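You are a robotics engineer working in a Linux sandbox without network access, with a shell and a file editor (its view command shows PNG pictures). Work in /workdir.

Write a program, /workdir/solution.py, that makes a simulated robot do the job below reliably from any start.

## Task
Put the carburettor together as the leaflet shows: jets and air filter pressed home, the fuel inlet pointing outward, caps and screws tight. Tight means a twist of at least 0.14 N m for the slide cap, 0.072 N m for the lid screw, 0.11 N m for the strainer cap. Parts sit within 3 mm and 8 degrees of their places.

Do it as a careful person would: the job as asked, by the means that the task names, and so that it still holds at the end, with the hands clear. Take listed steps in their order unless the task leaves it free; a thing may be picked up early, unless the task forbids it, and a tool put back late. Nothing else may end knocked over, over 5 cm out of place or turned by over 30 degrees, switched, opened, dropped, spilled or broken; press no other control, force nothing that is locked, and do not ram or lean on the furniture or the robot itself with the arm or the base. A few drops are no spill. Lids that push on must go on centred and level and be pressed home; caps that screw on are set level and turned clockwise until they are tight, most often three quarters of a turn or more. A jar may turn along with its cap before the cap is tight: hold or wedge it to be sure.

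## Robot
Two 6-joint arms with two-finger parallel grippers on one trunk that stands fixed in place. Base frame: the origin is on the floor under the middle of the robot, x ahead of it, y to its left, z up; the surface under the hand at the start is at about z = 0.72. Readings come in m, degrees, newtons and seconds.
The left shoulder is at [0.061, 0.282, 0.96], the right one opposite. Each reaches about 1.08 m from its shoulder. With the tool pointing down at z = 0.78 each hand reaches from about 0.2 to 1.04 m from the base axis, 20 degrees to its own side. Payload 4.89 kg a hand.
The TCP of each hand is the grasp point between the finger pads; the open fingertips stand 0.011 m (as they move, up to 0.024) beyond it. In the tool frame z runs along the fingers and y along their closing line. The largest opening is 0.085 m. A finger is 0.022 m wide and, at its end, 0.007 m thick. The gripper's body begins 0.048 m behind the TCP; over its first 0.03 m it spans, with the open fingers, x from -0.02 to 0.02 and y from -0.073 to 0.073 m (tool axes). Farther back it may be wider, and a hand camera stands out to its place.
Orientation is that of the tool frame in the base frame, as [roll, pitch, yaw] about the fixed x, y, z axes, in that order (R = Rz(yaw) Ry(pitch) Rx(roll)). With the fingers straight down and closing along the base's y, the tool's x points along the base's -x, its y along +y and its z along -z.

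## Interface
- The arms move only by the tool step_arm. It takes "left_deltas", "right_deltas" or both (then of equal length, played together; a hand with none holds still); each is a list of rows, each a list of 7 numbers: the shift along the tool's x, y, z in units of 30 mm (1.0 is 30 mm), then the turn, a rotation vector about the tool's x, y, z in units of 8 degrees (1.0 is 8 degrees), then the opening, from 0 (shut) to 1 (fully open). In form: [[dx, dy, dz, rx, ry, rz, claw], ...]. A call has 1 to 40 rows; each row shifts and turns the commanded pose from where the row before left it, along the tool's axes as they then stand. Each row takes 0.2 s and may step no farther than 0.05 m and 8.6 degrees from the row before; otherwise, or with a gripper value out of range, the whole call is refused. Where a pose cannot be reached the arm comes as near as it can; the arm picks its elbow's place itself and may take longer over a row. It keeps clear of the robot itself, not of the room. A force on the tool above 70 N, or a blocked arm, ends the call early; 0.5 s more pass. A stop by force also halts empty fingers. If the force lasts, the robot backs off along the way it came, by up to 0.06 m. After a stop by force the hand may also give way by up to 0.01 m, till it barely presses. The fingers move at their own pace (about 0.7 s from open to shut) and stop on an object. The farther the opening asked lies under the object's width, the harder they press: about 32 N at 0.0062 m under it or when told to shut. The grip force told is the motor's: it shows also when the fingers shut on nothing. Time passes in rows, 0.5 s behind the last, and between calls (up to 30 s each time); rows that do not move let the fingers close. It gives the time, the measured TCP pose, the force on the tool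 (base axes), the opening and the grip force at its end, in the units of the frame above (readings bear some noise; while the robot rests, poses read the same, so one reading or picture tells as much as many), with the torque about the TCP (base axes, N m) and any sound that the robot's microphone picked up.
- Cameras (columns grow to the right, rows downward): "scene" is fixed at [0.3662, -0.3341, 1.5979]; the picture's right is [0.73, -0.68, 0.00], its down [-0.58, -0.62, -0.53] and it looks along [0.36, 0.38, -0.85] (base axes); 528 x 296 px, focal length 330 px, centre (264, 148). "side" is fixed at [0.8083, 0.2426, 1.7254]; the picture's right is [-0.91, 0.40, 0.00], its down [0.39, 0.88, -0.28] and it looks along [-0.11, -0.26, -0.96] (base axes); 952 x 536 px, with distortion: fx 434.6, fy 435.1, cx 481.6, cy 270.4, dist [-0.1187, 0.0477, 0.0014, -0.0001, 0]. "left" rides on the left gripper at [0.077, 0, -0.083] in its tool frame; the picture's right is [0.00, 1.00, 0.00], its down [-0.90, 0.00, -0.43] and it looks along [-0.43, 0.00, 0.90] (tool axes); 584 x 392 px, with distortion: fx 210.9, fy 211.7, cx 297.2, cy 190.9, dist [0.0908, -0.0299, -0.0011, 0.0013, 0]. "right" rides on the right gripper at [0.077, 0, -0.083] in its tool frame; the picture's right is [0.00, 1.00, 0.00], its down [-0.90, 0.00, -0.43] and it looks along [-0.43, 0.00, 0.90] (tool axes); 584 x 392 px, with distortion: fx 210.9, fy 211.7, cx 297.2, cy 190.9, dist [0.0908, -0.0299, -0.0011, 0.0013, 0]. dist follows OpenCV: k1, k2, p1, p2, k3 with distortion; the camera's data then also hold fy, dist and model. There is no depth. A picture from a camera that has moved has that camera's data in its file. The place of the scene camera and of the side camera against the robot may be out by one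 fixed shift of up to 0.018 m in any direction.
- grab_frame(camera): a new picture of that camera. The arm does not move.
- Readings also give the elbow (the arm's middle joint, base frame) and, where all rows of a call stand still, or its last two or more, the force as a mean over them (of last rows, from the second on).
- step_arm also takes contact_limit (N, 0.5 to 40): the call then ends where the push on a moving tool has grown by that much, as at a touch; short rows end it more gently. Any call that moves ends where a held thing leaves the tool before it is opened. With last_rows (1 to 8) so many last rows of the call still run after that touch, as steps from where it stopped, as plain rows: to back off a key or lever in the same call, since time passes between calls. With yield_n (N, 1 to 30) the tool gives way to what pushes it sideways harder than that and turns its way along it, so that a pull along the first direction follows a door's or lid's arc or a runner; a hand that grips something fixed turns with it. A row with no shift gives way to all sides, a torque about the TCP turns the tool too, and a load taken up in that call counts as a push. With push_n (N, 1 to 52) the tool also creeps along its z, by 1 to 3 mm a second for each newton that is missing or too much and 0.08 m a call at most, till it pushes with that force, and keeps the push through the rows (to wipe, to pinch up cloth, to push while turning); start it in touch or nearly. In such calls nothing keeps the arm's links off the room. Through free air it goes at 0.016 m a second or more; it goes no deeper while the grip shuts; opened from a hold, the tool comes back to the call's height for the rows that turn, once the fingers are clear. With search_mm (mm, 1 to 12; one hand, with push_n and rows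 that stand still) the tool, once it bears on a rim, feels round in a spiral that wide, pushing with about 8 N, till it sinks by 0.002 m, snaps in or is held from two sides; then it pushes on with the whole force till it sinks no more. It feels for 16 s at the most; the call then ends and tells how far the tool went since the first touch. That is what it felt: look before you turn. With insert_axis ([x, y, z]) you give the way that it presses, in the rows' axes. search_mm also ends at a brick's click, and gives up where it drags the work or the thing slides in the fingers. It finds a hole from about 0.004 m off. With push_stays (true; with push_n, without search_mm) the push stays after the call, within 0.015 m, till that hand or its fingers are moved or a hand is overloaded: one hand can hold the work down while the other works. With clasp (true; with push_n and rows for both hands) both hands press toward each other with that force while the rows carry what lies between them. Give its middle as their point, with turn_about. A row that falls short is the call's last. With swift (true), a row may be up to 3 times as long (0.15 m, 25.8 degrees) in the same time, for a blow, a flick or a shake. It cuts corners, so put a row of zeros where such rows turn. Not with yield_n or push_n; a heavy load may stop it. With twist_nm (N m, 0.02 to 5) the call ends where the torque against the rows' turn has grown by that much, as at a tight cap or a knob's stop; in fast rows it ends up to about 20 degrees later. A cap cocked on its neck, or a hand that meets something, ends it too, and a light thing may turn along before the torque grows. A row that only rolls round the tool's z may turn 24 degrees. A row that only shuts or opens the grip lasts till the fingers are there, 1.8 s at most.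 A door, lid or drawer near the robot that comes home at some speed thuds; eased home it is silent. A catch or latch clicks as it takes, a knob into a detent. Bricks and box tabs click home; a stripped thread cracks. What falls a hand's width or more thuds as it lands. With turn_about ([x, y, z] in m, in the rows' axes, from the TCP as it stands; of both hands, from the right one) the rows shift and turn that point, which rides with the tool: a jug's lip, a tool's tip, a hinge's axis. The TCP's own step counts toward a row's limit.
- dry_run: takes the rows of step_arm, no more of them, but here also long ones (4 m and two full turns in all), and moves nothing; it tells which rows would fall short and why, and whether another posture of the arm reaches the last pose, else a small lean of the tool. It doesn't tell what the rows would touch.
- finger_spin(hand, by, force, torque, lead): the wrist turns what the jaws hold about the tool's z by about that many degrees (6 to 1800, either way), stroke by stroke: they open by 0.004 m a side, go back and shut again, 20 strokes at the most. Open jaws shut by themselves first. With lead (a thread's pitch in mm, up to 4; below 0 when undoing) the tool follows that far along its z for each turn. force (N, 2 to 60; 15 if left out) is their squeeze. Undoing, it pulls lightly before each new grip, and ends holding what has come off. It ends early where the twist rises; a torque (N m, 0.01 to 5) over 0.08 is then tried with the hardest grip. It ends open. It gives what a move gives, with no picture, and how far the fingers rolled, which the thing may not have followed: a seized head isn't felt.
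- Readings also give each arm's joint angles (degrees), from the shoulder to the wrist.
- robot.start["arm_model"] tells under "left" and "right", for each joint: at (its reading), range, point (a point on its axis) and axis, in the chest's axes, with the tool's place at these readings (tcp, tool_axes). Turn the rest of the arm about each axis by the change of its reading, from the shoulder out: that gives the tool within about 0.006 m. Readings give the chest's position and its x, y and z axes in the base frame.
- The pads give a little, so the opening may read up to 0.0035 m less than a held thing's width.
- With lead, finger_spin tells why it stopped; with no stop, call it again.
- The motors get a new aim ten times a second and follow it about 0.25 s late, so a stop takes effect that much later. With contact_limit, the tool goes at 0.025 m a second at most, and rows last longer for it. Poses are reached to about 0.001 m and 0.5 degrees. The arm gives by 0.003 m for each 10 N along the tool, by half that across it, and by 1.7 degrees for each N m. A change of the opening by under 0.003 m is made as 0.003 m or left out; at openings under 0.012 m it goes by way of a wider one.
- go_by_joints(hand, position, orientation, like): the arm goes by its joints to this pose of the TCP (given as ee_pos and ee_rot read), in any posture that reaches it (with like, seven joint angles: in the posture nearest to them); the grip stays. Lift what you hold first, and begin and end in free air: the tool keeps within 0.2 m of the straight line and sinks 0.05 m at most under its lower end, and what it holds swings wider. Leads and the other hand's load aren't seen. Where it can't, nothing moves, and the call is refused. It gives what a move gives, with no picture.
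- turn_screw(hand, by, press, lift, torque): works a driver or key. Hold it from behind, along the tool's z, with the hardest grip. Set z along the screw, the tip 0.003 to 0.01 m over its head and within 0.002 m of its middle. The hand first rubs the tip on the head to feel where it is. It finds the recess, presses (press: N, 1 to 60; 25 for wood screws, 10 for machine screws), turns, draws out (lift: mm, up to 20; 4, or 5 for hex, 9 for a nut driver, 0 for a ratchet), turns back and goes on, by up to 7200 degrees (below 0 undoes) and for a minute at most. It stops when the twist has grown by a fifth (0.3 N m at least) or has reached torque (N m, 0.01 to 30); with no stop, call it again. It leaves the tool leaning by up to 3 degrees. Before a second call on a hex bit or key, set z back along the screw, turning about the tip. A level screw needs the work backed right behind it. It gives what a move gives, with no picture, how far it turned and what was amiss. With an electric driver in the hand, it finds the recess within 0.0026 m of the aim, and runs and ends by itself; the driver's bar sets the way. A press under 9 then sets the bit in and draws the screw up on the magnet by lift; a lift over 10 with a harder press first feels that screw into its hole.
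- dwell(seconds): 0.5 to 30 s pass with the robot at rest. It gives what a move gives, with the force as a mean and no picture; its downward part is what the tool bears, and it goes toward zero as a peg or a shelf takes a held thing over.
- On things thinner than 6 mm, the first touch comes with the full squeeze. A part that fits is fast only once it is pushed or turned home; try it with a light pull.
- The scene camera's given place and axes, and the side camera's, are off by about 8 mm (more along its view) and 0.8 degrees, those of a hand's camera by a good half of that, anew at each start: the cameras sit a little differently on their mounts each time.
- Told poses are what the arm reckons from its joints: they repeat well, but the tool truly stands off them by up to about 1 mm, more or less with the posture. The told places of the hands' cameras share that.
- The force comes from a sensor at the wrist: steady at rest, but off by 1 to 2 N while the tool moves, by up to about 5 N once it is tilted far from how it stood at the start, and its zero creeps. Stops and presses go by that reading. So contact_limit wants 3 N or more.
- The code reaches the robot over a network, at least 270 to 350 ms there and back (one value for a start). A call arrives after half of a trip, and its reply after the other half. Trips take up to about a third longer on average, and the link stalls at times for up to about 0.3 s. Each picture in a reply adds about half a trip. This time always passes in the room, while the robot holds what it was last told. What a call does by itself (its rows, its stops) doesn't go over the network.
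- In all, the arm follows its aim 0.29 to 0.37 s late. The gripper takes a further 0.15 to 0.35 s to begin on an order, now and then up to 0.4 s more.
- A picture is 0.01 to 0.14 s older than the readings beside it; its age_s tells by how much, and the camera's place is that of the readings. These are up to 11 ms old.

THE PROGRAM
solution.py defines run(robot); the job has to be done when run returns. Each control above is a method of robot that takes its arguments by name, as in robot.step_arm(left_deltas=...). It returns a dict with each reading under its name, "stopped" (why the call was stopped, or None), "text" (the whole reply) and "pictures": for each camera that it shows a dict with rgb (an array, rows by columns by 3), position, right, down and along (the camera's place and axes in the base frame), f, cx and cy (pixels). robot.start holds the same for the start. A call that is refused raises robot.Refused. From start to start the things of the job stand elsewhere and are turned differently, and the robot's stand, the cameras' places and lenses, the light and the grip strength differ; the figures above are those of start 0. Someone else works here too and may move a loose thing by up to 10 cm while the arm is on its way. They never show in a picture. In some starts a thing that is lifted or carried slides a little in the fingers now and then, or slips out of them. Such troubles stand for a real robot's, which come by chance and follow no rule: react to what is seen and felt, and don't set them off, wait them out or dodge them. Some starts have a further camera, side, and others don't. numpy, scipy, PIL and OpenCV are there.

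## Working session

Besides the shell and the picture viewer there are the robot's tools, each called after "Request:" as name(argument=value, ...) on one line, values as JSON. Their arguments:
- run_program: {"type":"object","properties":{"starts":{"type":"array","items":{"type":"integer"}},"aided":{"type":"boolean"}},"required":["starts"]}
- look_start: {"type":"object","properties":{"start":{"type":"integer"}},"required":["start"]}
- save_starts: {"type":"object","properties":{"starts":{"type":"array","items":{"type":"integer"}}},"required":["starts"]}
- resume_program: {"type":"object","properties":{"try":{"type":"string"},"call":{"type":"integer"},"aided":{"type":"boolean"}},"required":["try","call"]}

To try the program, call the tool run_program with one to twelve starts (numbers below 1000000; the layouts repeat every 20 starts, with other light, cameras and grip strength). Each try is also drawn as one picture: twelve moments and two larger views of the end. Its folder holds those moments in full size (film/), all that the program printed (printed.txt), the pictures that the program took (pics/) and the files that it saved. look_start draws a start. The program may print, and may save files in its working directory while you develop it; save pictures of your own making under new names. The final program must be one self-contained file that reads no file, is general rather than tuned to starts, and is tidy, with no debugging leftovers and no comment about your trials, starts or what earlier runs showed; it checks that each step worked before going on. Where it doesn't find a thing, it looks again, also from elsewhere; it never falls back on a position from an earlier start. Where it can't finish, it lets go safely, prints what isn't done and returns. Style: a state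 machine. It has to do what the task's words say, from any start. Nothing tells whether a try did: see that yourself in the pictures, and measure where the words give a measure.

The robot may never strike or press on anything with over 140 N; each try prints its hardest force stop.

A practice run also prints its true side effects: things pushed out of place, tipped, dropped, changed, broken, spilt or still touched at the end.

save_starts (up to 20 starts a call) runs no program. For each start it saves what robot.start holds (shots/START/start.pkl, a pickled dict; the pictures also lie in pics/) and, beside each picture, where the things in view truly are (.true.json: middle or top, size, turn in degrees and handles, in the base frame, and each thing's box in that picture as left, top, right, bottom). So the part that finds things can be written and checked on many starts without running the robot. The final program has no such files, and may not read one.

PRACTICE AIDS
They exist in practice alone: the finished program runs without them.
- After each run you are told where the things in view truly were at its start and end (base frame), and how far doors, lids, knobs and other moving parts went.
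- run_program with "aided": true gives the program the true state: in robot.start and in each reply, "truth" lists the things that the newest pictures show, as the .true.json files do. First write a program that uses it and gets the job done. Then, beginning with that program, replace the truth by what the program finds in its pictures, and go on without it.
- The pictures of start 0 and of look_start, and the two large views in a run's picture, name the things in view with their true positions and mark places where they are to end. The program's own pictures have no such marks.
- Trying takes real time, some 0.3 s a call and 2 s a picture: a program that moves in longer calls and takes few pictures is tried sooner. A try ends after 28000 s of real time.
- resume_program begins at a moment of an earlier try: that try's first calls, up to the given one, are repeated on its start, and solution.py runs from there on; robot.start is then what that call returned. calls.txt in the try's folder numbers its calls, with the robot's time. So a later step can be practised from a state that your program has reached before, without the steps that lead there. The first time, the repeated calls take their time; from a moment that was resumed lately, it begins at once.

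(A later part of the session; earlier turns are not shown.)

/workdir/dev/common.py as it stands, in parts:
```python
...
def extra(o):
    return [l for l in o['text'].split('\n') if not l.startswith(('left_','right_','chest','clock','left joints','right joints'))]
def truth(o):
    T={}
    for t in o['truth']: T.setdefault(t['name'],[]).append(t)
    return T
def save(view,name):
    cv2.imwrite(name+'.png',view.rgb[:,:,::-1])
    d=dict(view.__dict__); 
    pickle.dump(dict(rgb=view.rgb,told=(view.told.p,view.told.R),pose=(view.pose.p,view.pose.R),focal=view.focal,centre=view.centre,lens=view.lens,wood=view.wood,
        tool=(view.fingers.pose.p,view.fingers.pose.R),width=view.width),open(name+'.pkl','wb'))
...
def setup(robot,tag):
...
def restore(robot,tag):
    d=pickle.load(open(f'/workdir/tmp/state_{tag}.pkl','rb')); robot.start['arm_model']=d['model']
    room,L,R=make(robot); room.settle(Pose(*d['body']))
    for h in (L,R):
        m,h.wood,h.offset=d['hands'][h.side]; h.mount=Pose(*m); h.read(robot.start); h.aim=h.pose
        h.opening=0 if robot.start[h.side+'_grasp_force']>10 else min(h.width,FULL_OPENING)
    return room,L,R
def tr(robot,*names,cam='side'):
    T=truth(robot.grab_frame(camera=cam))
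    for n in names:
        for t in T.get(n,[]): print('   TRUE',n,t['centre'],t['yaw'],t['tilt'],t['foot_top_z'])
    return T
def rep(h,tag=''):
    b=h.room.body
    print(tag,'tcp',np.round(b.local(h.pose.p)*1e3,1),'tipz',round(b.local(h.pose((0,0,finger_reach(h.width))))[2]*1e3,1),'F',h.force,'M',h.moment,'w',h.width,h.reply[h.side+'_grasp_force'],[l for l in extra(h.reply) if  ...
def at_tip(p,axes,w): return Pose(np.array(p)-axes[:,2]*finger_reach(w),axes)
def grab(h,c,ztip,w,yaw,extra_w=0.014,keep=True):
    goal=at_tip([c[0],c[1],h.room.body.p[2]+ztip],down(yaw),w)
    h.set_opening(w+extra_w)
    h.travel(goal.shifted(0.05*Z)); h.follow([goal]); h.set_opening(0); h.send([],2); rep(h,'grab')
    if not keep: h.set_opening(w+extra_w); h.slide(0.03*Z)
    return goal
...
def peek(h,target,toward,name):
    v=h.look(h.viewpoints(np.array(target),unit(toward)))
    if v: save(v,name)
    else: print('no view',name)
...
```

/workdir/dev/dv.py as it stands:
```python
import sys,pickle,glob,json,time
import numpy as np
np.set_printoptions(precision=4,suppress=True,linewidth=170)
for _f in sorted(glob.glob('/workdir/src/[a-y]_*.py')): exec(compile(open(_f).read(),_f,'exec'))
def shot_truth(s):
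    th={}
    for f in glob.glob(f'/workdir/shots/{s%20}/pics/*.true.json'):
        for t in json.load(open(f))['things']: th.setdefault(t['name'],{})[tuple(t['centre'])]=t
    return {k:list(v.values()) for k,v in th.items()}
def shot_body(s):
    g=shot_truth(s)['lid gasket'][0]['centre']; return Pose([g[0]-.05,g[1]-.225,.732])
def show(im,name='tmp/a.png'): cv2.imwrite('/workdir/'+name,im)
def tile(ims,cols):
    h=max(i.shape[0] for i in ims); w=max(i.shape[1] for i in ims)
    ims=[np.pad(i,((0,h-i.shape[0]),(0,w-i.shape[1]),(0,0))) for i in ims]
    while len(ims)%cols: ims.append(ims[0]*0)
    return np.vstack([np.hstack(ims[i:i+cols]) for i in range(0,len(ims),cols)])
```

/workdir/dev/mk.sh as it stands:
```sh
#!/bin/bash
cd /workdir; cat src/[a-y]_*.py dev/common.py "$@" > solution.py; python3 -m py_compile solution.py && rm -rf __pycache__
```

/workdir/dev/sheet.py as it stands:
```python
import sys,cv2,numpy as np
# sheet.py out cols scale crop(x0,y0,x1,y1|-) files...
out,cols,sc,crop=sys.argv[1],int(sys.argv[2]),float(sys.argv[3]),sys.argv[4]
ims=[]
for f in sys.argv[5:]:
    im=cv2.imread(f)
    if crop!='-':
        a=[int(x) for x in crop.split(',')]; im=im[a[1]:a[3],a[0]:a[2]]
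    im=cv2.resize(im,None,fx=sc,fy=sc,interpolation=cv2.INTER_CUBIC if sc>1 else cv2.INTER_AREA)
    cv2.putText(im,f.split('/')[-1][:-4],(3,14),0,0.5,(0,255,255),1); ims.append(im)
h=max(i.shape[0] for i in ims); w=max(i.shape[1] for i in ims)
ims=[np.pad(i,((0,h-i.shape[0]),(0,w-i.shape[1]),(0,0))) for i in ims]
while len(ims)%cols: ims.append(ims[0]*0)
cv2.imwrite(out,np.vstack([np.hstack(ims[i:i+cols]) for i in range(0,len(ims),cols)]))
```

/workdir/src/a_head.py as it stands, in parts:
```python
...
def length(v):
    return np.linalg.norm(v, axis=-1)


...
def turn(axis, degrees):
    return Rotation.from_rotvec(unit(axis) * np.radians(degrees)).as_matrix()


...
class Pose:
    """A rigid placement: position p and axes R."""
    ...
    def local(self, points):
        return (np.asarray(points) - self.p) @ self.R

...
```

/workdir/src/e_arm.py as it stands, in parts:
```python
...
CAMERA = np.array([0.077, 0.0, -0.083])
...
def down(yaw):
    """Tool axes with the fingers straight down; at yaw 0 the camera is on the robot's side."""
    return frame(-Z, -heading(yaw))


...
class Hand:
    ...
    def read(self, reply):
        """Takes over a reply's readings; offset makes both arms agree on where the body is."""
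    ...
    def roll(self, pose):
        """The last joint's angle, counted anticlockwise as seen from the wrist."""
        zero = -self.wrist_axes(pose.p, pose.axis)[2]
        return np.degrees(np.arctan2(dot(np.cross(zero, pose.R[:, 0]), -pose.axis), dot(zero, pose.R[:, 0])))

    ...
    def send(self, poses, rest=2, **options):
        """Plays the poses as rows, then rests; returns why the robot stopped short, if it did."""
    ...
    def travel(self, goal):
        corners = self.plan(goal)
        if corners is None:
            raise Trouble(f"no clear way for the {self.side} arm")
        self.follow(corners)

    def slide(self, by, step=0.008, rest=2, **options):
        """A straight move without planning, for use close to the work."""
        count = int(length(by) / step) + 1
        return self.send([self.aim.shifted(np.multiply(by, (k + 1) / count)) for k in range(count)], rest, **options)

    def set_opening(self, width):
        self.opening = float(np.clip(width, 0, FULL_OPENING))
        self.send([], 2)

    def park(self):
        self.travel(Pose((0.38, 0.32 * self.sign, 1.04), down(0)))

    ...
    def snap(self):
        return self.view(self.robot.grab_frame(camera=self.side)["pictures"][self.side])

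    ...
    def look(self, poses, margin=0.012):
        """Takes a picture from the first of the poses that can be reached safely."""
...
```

```bash
cd /workdir
cat >> dev/common.py <<'E'
def pick(h,name,ztip,w,yaws,extra_w=0.012,i=0):
    c=np.array(tr(h.robot)[name][i]['centre'])
    for k in range(3):
        g=grab(h,c,ztip,w,yaws[0],extra_w,True)
        ok=h.width>w-0.004
        if ok and len(yaws)==1: return g
        h.set_opening(w+extra_w); h.slide(0.03*Z)
        if ok: return grab(h,c,ztip,w,yaws[1],extra_w)
        c=np.array(min(tr(h.robot,cam=h.side)[name],key=lambda t:length(t['centre']-c))['centre'])
E
cat > dev/e3.py <<'E'
def run(robot):
    room,L,R=restore(robot,'7'); B=room.body
    pick(R,'throttle slide',0.026,0.019,(90,0))
    R.slide(0.08*Z,0.02)
    R.travel(at_tip(B((0,0,0.0855+0.026+0.003)),down(0),0.019)); rep(R,'hover')
    save(R.snap(),'slide_own'); peek(L,B((0,0,.09)),(0,1,0.8),'slide_other')
    R.slide(-0.028*Z,0.004,contact_limit=4); rep(R,'in')
    R.set_opening(0.03); R.slide(0.05*Z,0.02); T=tr(robot,'throttle slide'); save(L.snap(),'slide_done')
    pick(R,'slide spring',0.022,0.011,(90,0))
    R.slide(0.08*Z,0.02)
    R.travel(at_tip(B((0,0,0.0855+0.022+0.003)),down(0),0.011)); rep(R,'hover')
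    save(R.snap(),'spring_own'); save(L.snap(),'spring_other')
    R.slide(-0.024*Z,0.004,contact_limit=4); rep(R,'in')
    R.set_opening(0.025); R.slide(0.05*Z,0.02); T=tr(robot,'slide spring'); save(L.snap(),'spring_done')
    pick(R,'slide cap',0.003,0.034,(90,0))
    R.slide(0.09*Z,0.02)
    R.travel(at_tip(B((0,0,0.0855+0.003+0.010)),down(0),0.034)); rep(R,'hover')
    save(R.snap(),'cap_own'); save(L.snap(),'cap_other')
    R.slide(-0.02*Z,0.004,contact_limit=4); rep(R,'in')
    tr(robot,'slide cap','slide spring','throttle slide'); save(L.snap(),'cap_set')
E
dev/mk.sh dev/e3.py
```

```text
(no output)
```

Request:
resume_program(try="008_start7", call=82, aided=true)

```text
start 7: the program ran to its end; ended at 357 s after 100 calls; force stops 0; side effects: cb top is still touched; picture: runs/011_start7/film.png
truly, at the start (base frame, m): throttle slide middle [0.751, -0.034, 0.75], turned 150.0 degrees; slide spring middle [0.739, 0.048, 0.748], turned -102.0 degrees; float middle [0.669, 0.238, 0.749], turned -136.0 degrees; lid gasket middle [0.69, 0.325, 0.745], turned -90.0 degrees; chamber lid middle [0.612, 0.466, 0.748], turned 121.0 degrees; fuel strainer middle [0.721, 0.405, 0.742], turned 147.0 degrees; slide cap middle [0.726, -0.185, 0.743], turned 61.0 degrees; main jet middle [0.619, -0.086, 0.737], turned -62.0 degrees; idle jet middle [0.752, -0.104, 0.736], turned 23.0 degrees; air filter middle [0.64, -0.213, 0.753], turned -15.0 degrees; lid screw middle [0.701, 0.451, 0.735], turned 104.0 degrees; lid screw middle [0.697, 0.473, 0.735], turned 51.0 degrees; strainer cap middle [0.56, 0.25, 0.741], turned -24.0 degrees; carburettor body middle [0.64, 0.1, 0.775], turned -90.0 degrees; carburettor board middle [0.625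, 0.1, 0.739], turned -90.0 degrees; leaflet middle [0.881, 0.147, 0.853], turned -90.0 degrees
truly, at the end (base frame, m): float middle [0.669, 0.238, 0.749], turned -136.0 degrees; lid gasket middle [0.69, 0.325, 0.745], turned -90.0 degrees; chamber lid middle [0.612, 0.466, 0.748], turned 121.0 degrees; fuel strainer middle [0.721, 0.405, 0.742], turned 147.0 degrees; slide cap middle [0.64, 0.1, 0.824], turned 61.0 degrees; main jet middle [0.619, -0.086, 0.737], turned -62.0 degrees; idle jet middle [0.752, -0.104, 0.736], turned 23.0 degrees; air filter middle [0.64, -0.213, 0.753], turned -15.0 degrees; lid screw middle [0.701, 0.451, 0.735], turned 104.0 degrees; lid screw middle [0.697, 0.473, 0.735], turned 51.0 degrees; strainer cap middle [0.56, 0.25, 0.741], turned -24.0 degrees; carburettor body middle [0.64, 0.1, 0.775], turned -90.0 degrees; carburettor board middle [0.625, 0.1, 0.739], turned -90.0 degrees; leaflet middle [0.881, 0.147, 0.853], turned -90.0 degrees; cross screwdriver middle [0.53, -0.135, 0.747], turned -90.0 degrees
grab tcp [ 110.8 -135.    50. ] tipz 25.8 F [ 0.  -0.8  0.6] M [ 0.12  0.   -0.02] w 0.0 23.6 []
grab tcp [  58.2 -126.    50.1] tipz 25.8 F [ 0.1 -0.7  1.3] M [0.14 0.01 0.01] w 0.0191 29.2 []
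grab tcp [  59.1 -125.4   50.2] tipz 25.9 F [-0.2 -0.8  0.1] M [ 0.1  -0.03  0.02] w 0.0191 29.2 []
hover tcp [ -0.1  -0.1 138.5] tipz 114.2 F [ 0.5 -0.9  0.2] M [0.13 0.06 0.  ] w 0.0191 28.6 []
in tcp [  0.6   0.3 111.3] tipz 87.0 F [ 0.5 -0.4 -0.1] M [0.05 0.06 0.  ] w 0.0191 29.1 []
   TRUE throttle slide [0.64, 0.1, 0.792] 144.0 0 [0.774, 0.81]
grab tcp [ 98.9 -52.5  46.7] tipz 22.2 F [-0.4 -0.9  0.5] M [ 0.11 -0.07 -0.01] w 0.0108 28.5 []
grab tcp [ 99.2 -52.7  46.3] tipz 21.8 F [-0.9 -0.6  0. ] M [ 0.08 -0.11  0.01] w 0.0108 28.8 []
hover tcp [  0.2   0.5 135. ] tipz 110.5 F [ 0.1 -0.4  0.4] M [0.06 0.01 0.03] w 0.0108 28.9 []
in tcp [  0.1   0.3 123. ] tipz 98.5 F [ 0.3 -1.3 -0.5] M [ 0.18  0.03 -0.01] w 0.0108 29.1 ["stopped in row 6 (right hand): the force on the tool changed by as much as was asked; the commanded pose now lies on the row's line, as far along as the tool got"]
   TRUE slide spring [0.64, 0.1, 0.804] -109.0 0 [0.788, 0.82]
grab tcp [  85.4 -285.2   26.4] tipz 3.1 F [-0.1 -0.9  0.8] M [ 0.13 -0.04  0.01] w 0.034 28.9 []
grab tcp [  85.5 -285.7   26.3] tipz 3.0 F [-0.1 -0.2  1. ] M [ 0.02 -0.02  0.01] w 0.034 29.1 []
hover tcp [ -0.   -0.4 122.6] tipz 99.3 F [ 0.3 -0.6  0.6] M [0.09 0.04 0.02] w 0.034 29.0 []
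in tcp [ -0.2  -0.6 107.4] tipz 84.1 F [-0.6 -0.1  1.1] M [ 0.01 -0.09  0.01] w 0.034 28.7 ["stopped in row 7 (right hand): the force on the tool changed by as much as was asked; the commanded pose now lies on the row's line, as far along as the tool got"]
   TRUE slide cap [0.64, 0.1, 0.824] 61.0 0 [0.813, 0.835]
   TRUE slide spring [0.639, 0.1, 0.804] -109.0 0 [0.788, 0.82]
   TRUE throttle slide [0.64, 0.1, 0.792] 143.0 0 [0.774, 0.81]
```

```bash
cd /workdir/runs/011_start7; python3 ../../dev/sheet.py ../../tmp/a.png 3 1.0 - slide_own.png spring_own.png cap_own.png slide_other.png spring_other.png cap_other.png slide_done.png spring_done.png cap_set.png; tail -3 calls.txt
```

```text
180 355.9 s step_arm
181 356.2 s grab_frame
182 356.7 s grab_frame
```

View /workdir/tmp/a.png

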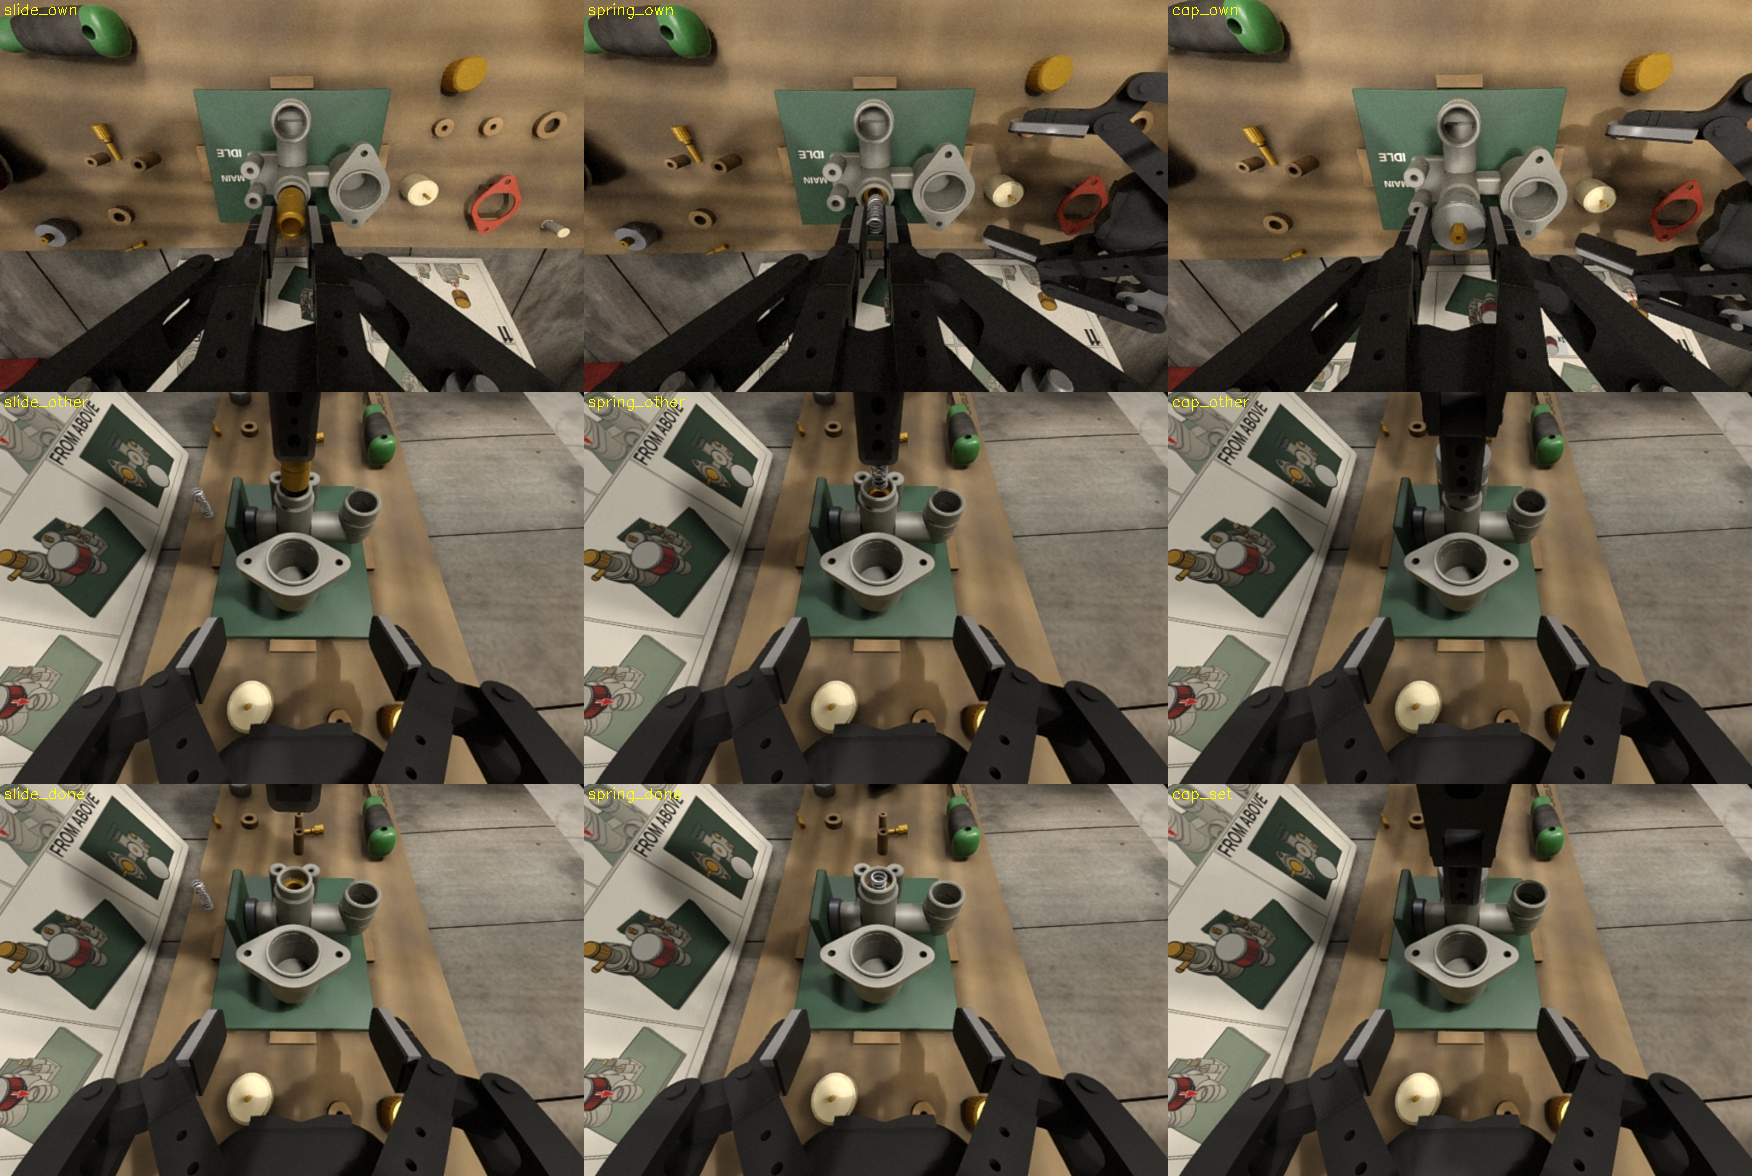

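```bash
cd /workdir; cat >> dev/common.py <<'E'
def twist(h,deg,step=10,rest=3,sink=0,**kw):
    n=int(np.ceil(abs(deg)/step)); a=h.aim
    return h.send([a*Pose((0,0,sink*(k+1)/n),turn(Z,deg*(k+1)/n)) for k in range(n)],rest,**kw)
def short(h,tag=''):
    b=h.room.body
    print(tag,np.round(b.local(h.pose.p)*1e3,1),'roll',round(h.roll(h.pose)),'F',h.force,'Mz',h.moment[2],'w',h.width,[l[:150] for l in extra(h.reply) if l.strip()])
E
cat > dev/e4.py <<'E'
def run(robot):
    room,L,R=restore(robot,'7'); B=room.body
    L.park()
    for stroke in range(4):
        R.set_opening(0.044); R.aim=Pose([*B.p[:2],R.pose.p[2]],R.pose.R); twist(R,R.roll(R.aim)-150,20); R.set_opening(0); short(R,'gripped')
        for k in range(10):
            st=twist(R,30,push_n=4,twist_nm=0.2); short(R,f'{stroke} {k}'); R.aim=R.pose
            if st or abs(R.moment[2])>0.2: break
        tr(robot,'slide cap')
        if st or abs(R.moment[2])>0.2: break
    R.set_opening(0.044); R.slide(0.05*Z); tr(robot,'slide cap')
E
dev/mk.sh dev/e4.py
```

```text
(no output)
```

Request:
resume_program(try="011_start7", call=182, aided=true)

```text
start 7: the program ran to its end; ended at 482 s after 56 calls; force stops 0; side effects: none; picture: runs/012_start7/film.png
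truly, at the start (base frame, m): throttle slide middle [0.751, -0.034, 0.75], turned 150.0 degrees; slide spring middle [0.739, 0.048, 0.748], turned -102.0 degrees; float middle [0.669, 0.238, 0.749], turned -136.0 degrees; lid gasket middle [0.69, 0.325, 0.745], turned -90.0 degrees; chamber lid middle [0.612, 0.466, 0.748], turned 121.0 degrees; fuel strainer middle [0.721, 0.405, 0.742], turned 147.0 degrees; slide cap middle [0.726, -0.185, 0.743], turned 61.0 degrees; main jet middle [0.619, -0.086, 0.737], turned -62.0 degrees; idle jet middle [0.752, -0.104, 0.736], turned 23.0 degrees; air filter middle [0.64, -0.213, 0.753], turned -15.0 degrees; lid screw middle [0.701, 0.451, 0.735], turned 104.0 degrees; lid screw middle [0.697, 0.473, 0.735], turned 51.0 degrees; strainer cap middle [0.56, 0.25, 0.741], turned -24.0 degrees; carburettor body middle [0.64, 0.1, 0.775], turned -90.0 degrees; carburettor board middle [0.625, 0.1, 0.739], turned -90.0 degrees; leaflet middle [0.881, 0.147, 0.853], turned -90.0 degrees
truly, at the end (base frame, m): float middle [0.669, 0.238, 0.749], turned -136.0 degrees; lid gasket middle [0.69, 0.325, 0.745], turned -90.0 degrees; chamber lid middle [0.612, 0.466, 0.748], turned 121.0 degrees; fuel strainer middle [0.721, 0.405, 0.742], turned 147.0 degrees; slide cap middle [0.64, 0.1, 0.821], turned 64.0 degrees; main jet middle [0.619, -0.086, 0.737], turned -62.0 degrees; idle jet middle [0.752, -0.104, 0.736], turned 23.0 degrees; air filter middle [0.64, -0.213, 0.753], turned -15.0 degrees; lid screw middle [0.701, 0.451, 0.735], turned 104.0 degrees; lid screw middle [0.697, 0.473, 0.735], turned 51.0 degrees; strainer cap middle [0.56, 0.25, 0.741], turned -24.0 degrees; carburettor body middle [0.64, 0.1, 0.775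], turned -90.0 degrees; carburettor board middle [0.625, 0.1, 0.739], turned -90.0 degrees; leaflet middle [0.881, 0.147, 0.853], turned -90.0 degrees; cross screwdriver middle [0.53, -0.135, 0.747], turned -90.0 degrees
w 0.034 []
0 9 [  0.1   0.1 103.2] roll -150 F [-1.5 -0.6  4.7] Mz 0.04 w 0.034 []
   TRUE slide cap [0.64, 0.1, 0.823] 120.0 0 [0.812, 0.834]
gripped [  0.4  -0.2 101.7] roll 150 F [-0.1 -1.   0.5] Mz 0.0 w 0.034 []
1 0 [  0.5  -0.5 102. ] roll 120 F [-1.2 -1.9  4.8] Mz 0.04 w 0.034 []
1 1 [  0.4  -0.6 101.9] roll 90 F [-0.6 -2.   4.7] Mz 0.03 w 0.034 []
1 2 [  0.2  -0.7 101.8] roll 60 F [-1.3 -1.1  4.3] Mz 0.05 w 0.034 []
1 3 [ -0.   -0.7 101.8] roll 30 F [-1.1 -1.5  4.2] Mz 0.05 w 0.034 []
1 4 [ -0.3  -0.5 101.7] roll 0 F [-0.5 -1.5  4.5] Mz 0.04 w 0.034 []
1 5 [ -0.4  -0.3 101.6] roll -30 F [-1.1 -1.3  4.6] Mz 0.06 w 0.034 []
1 6 [ -0.3  -0.1 101.5] roll -60 F [-0.1 -1.   4.7] Mz 0.03 w 0.034 []
1 7 [ -0.2   0.  101.4] roll -90 F [-1.  -0.8  5.1] Mz 0.04 w 0.034 []
1 8 [  0.1   0.2 101.2] roll -120 F [-0.3 -1.7  4.7] Mz 0.04 w 0.034 []
1 9 [  0.3   0.1 101.2] roll -150 F [ 0.  -0.9  3.7] Mz 0.02 w 0.034 []
   TRUE slide cap [0.64, 0.1, 0.822] -180.0 0 [0.811, 0.833]
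gripped [  0.3   0.  100.1] roll 150 F [ 0.  -0.7 -0.2] Mz 0.0 w 0.034 []
2 0 [ 0.2 -0.1 99.9] roll 120 F [-0.1 -0.6  3.2] Mz 0.03 w 0.034 []
2 1 [ 0.1 -0.2 99.8] roll 90 F [-1.  -1.   5.1] Mz 0.05 w 0.034 []
2 2 [-0.1 -0.6 99.7] roll 60 F [-0.6 -0.6  3.3] Mz 0.03 w 0.034 []
2 3 [-0.3 -0.5 99.6] roll 30 F [-0.7 -0.8  4.5] Mz 0.05 w 0.034 []
2 4 [-0.4 -0.4 99.5] roll 0 F [-0.7 -1.5  4.9] Mz 0.05 w 0.034 []
2 5 [-0.4 -0.3 99.4] roll -30 F [-0.1 -1.   2.8] Mz 0.04 w 0.034 []
2 6 [-0.4 -0.1 99.3] roll -60 F [-0.9 -1.2  4.4] Mz 0.04 w 0.034 []
2 7 [-0.   0.1 99.1] roll -90 F [-0.3 -1.8  4.5] Mz 0.05 w 0.034 []
2 8 [ 0.2  0.2 99. ] roll -120 F [-0.7 -0.8  5.5] Mz 0.04 w 0.034 []
2 9 [ 0.4  0.2 98.9] roll -150 F [-0.3 -1.1  2.7] Mz 0.04 w 0.034 []
   TRUE slide cap [0.64, 0.1, 0.821] -119.0 0 [0.81, 0.832]
gripped [ 0.4 -0.3 97.9] roll 150 F [-0.6 -0.7  1.3] Mz 0.02 w 0.034 []
3 0 [ 0.4 -0.5 97.8] roll 120 F [-1.  -1.   4.5] Mz 0.03 w 0.034 []
3 1 [ 0.1 -0.4 97.8] roll 90 F [-0.5 -0.8  3.6] Mz 0.04 w 0.034 []
3 2 [-0.1 -0.4 97.7] roll 60 F [-0.5 -0.8  4.7] Mz 0.04 w 0.034 []
3 3 [-0.2 -0.4 97.6] roll 30 F [-1.5 -1.8  2.9] Mz 0.03 w 0.034 []
3 4 [-0.3 -0.3 97.6] roll 0 F [-0.1 -0.9  3.4] Mz 0.04 w 0.034 []
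3 5 [-0.4 -0.1 97.5] roll -27 F [ 0.1 -0.3  0.5] Mz -0.22 w 0.034 ['stopped in row 4 (right hand): the torque grew by the amount asked; the commanded pose is now the measured one']
   TRUE slide cap [0.64, 0.1, 0.821] 64.0 0 [0.81, 0.832]
   TRUE slide cap [0.64, 0.1, 0.821] 64.0 0 [0.81, 0.832]
```

```bash
cd /workdir; tail -6 runs/012_start7/calls.txt; cat > dev/e5.py <<'E'
def run(robot):
    room,L,R=restore(robot,'7'); B=room.body
    twist(R,-6,3); short(R,'back')
    for k in range(24):
        twist(R,3,3,rest=4); short(R,f'{k}')
        if k%4==3: tr(robot,'slide cap',cam='right')
        if 'crack' in R.reply['text']: break
E
dev/mk.sh dev/e5.py
```

```text
233 474.8 s step_arm
234 476.5 s step_arm
235 476.9 s grab_frame
236 478.8 s step_arm
237 481.6 s step_arm
238 481.9 s grab_frame
```

Request:
resume_program(try="012_start7", call=235, aided=true)

```text
start 7: the program ran to its end; ended at 529 s after 31 calls; force stops 0; side effects: cb top is still touched; picture: runs/013_start7/film.png
truly, at the start (base frame, m): throttle slide middle [0.751, -0.034, 0.75], turned 150.0 degrees; slide spring middle [0.739, 0.048, 0.748], turned -102.0 degrees; float middle [0.669, 0.238, 0.749], turned -136.0 degrees; lid gasket middle [0.69, 0.325, 0.745], turned -90.0 degrees; chamber lid middle [0.612, 0.466, 0.748], turned 121.0 degrees; fuel strainer middle [0.721, 0.405, 0.742], turned 147.0 degrees; slide cap middle [0.726, -0.185, 0.743], turned 61.0 degrees; main jet middle [0.619, -0.086, 0.737], turned -62.0 degrees; idle jet middle [0.752, -0.104, 0.736], turned 23.0 degrees; air filter middle [0.64, -0.213, 0.753], turned -15.0 degrees; lid screw middle [0.701, 0.451, 0.735], turned 104.0 degrees; lid screw middle [0.697, 0.473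, 0.735], turned 51.0 degrees; strainer cap middle [0.56, 0.25, 0.741], turned -24.0 degrees; carburettor body middle [0.64, 0.1, 0.775], turned -90.0 degrees; carburettor board middle [0.625, 0.1, 0.739], turned -90.0 degrees; leaflet middle [0.881, 0.147, 0.853], turned -90.0 degrees
truly, at the end (base frame, m): float middle [0.669, 0.238, 0.749], turned -136.0 degrees; lid gasket middle [0.69, 0.325, 0.745], turned -90.0 degrees; chamber lid middle [0.612, 0.466, 0.748], turned 121.0 degrees; fuel strainer middle [0.721, 0.405, 0.742], turned 147.0 degrees; slide cap middle [0.64, 0.1, 0.821], turned 60.0 degrees; main jet middle [0.619, -0.086, 0.737], turned -62.0 degrees; idle jet middle [0.752, -0.104, 0.736], turned 23.0 degrees; air filter middle [0.64, -0.213, 0.753], turned -15.0 degrees; lid screw middle [0.701, 0.451, 0.735], turned 104.0 degrees; lid screw middle [0.697, 0.473, 0.735], turned 51.0 degrees; strainer cap middle [0.56, 0.25, 0.741], turned -24.0 degrees; carburettor body middle [0.64, 0.1, 0.775], turned -90.0 degrees; carburettor board middle [0.625, 0.1, 0.739], turned -90.0 degrees; leaflet middle [0.881, 0.147, 0.853], turned -90.0 degrees; cross screwdriver middle [0.53, -0.135, 0.747], turned -90.0 degrees
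back [-0.3 -0.1 97.3] roll -20 F [-0.1 -0.6  0. ] Mz -0.19 w 0.034 []
0 [-0.3 -0.1 97.3] roll -22 F [ 0.2 -0.5  0.2] Mz 0.25 w 0.034 []
1 [-0.3  0.  97.3] roll -25 F [ 0.5 -1.1  0.3] Mz 0.24 w 0.034 []
2 [-0.3  0.  97.3] roll -28 F [-0.5 -0.8  0.6] Mz 0.27 w 0.034 []
3 [-0.3  0.  97.3] roll -31 F [-0.7 -1.   0.3] Mz 0.32 w 0.034 []
   TRUE slide cap [0.64, 0.1, 0.821] 61.0 0 [0.81, 0.832]
4 [-0.3  0.  97.3] roll -34 F [-0.7 -0.8  0.1] Mz 0.24 w 0.0336 []
5 [-0.3  0.  97.3] roll -37 F [-0.2 -0.5  0.7] Mz 0.27 w 0.0336 []
6 [-0.3  0.  97.3] roll -41 F [ 0.  -0.4  0.8] Mz 0.28 w 0.0336 []
7 [-0.3  0.1 97.3] roll -43 F [ 0.  -0.4  0.5] Mz 0.28 w 0.0336 []
   TRUE slide cap [0.64, 0.1, 0.821] 61.0 0 [0.81, 0.832]
8 [-0.3  0.1 97.3] roll -46 F [-0.1 -0.8  0.6] Mz 0.46 w 0.034 []
9 [-0.5  0.2 97.3] roll -49 F [-1.   0.7  0.5] Mz 0.22 w 0.0336 []
10 [-0.4  0.2 97.3] roll -52 F [ 0.1 -0.2  0.7] Mz 0.36 w 0.0336 []
11 [-0.5  0.3 97.3] roll -55 F [-1.  -0.5  0.5] Mz 0.41 w 0.0336 []
   TRUE slide cap [0.64, 0.1, 0.821] 60.0 0 [0.81, 0.832]
12 [-0.5  0.3 97.3] roll -58 F [-0.9 -0.3  0.5] Mz 0.4 w 0.0336 []
13 [-0.6  0.4 97.2] roll -62 F [-0.3 -0.5  0.4] Mz 0.35 w 0.034 []
14 [-0.   0.  97.2] roll -64 F [-0.5 -0.6  0.6] Mz 0.25 w 0.0336 []
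15 [-0.1  0.1 97.2] roll -67 F [-0.4 -0.6  0. ] Mz 0.24 w 0.0336 []
   TRUE slide cap [0.64, 0.1, 0.821] 60.0 0 [0.81, 0.832]
16 [-0.1  0.1 97.2] roll -70 F [ 0.3 -0.1 -0.1] Mz 0.28 w 0.0336 []
17 [-0.1  0.1 97.3] roll -73 F [0.5 0.  0.1] Mz 0.29 w 0.0336 []
18 [-0.2  0.2 97.3] roll -76 F [-0.7 -0.7  0.8] Mz 0.48 w 0.034 []
19 [-0.   0.1 97.3] roll -80 F [-0.4 -1.2  0.3] Mz 0.26 w 0.0336 []
   TRUE slide cap [0.64, 0.1, 0.821] 60.0 0 [0.81, 0.832]
20 [-0.1  0.2 97.2] roll -82 F [-0.4 -0.5  1.1] Mz 0.36 w 0.0336 []
21 [-0.2  0.3 97.2] roll -85 F [-0.2  0.4  0.2] Mz 0.37 w 0.0336 []
22 [-0.2  0.3 97.2] roll -88 F [-0.7 -0.9  1.1] Mz 0.38 w 0.0336 []
23 [-0.1  0.4 97.2] roll -91 F [-0.5 -0.6  0.5] Mz 0.32 w 0.034 []
   TRUE slide cap [0.64, 0.1, 0.821] 60.0 0 [0.81, 0.832]
```

```bash
cd /workdir
python3 - <<'E'
exec(open('/workdir/dev/dv.py').read())
A={}
for s in range(20):
    b=shot_body(s)
    for k,v in shot_truth(s).items():
        for t in v: A.setdefault(k,[]).append(b.local(t['centre'])*1e3)
for k,v in A.items(): print(k,len(v),np.min(v,0).round(),np.max(v,0).round())
E
cat > dev/e6.py <<'E'
def run(robot):
    room,L,R=setup(robot,'x'); B=room.body
    T=truth(robot.start)
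    for h in (R,L):
        for k,y in enumerate(np.arange(0.0,0.47,0.065)):
            x=0.07 if k%2 else -0.09
            opts=[]
            for back in (0,0.03,0.06,0.1):
              for yaw,tilt in ((90,8),(90,0),(60,0),(90,-10),(45,-15)):
                axes=turn(Z,-h.sign*yaw)@turn(Y,tilt)@down(0)
                opts.append(Pose(B((x,h.sign*(y+0.03-back),0.2))-axes@CAMERA,axes))
            v=h.look(opts)
            print(h.side,k,v and B.local(v.pose.p).round(3))
            if v: save(v,f'survey_{h.side}{k}')
        h.park()
    T=tr(robot)
    pickle.dump(dict(body=(B.p,B.R),truth=T),open('state.pkl','wb'))
E
sed -i "s/            print(h.side,yaw,tilt,v is not None.*/            if v is None: print('no view',h.side,yaw,tilt)/" dev/common.py
dev/mk.sh dev/e6.py
```

```text
throttle slide 20 [ -28. -218.   18.] [119.  87.  18.]
slide spring 20 [ -26. -209.   -7.] [136.  23.  16.]
float 20 [ -24. -136.   17.] [113. 219.  17.]
lid gasket 20 [ 50. 225.  13.] [ 50. 225.  13.]
chamber lid 20 [-83. 152.  10.] [140. 400.  16.]
fuel strainer 20 [-109.  -63.   -6.] [119. 414.  10.]
slide cap 20 [-108. -367.   -1.] [138. -94.  11.]
main jet 20 [ -26. -216.   -7.] [130. 105.   5.]
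idle jet 20 [ -28. -206.   -8.] [143. 117.   4.]
air filter 20 [ -47. -364.   21.] [  33. -245.   21.]
lid screw 40 [-110. -167.   -9.] [145. 406.   4.]
strainer cap 20 [-108.  110.   -2.] [106. 432.   9.]
cross screwdriver 19 [-110. -235.   15.] [-110. -235.   15.]
carburettor body 19 [ 0. -0. 43.] [ 0.  0. 43.]
carburettor board 16 [-15.  -0.   7.] [-15.   0.   7.]
mudguard 3 [ 163. -649.   57.] [ 163. -649.   57.]
leaflet 2 [241.  47. 121.] [252.  49. 121.]
old engine 1 [  -5. -756.  120.] [  -5. -756.  120.]
```

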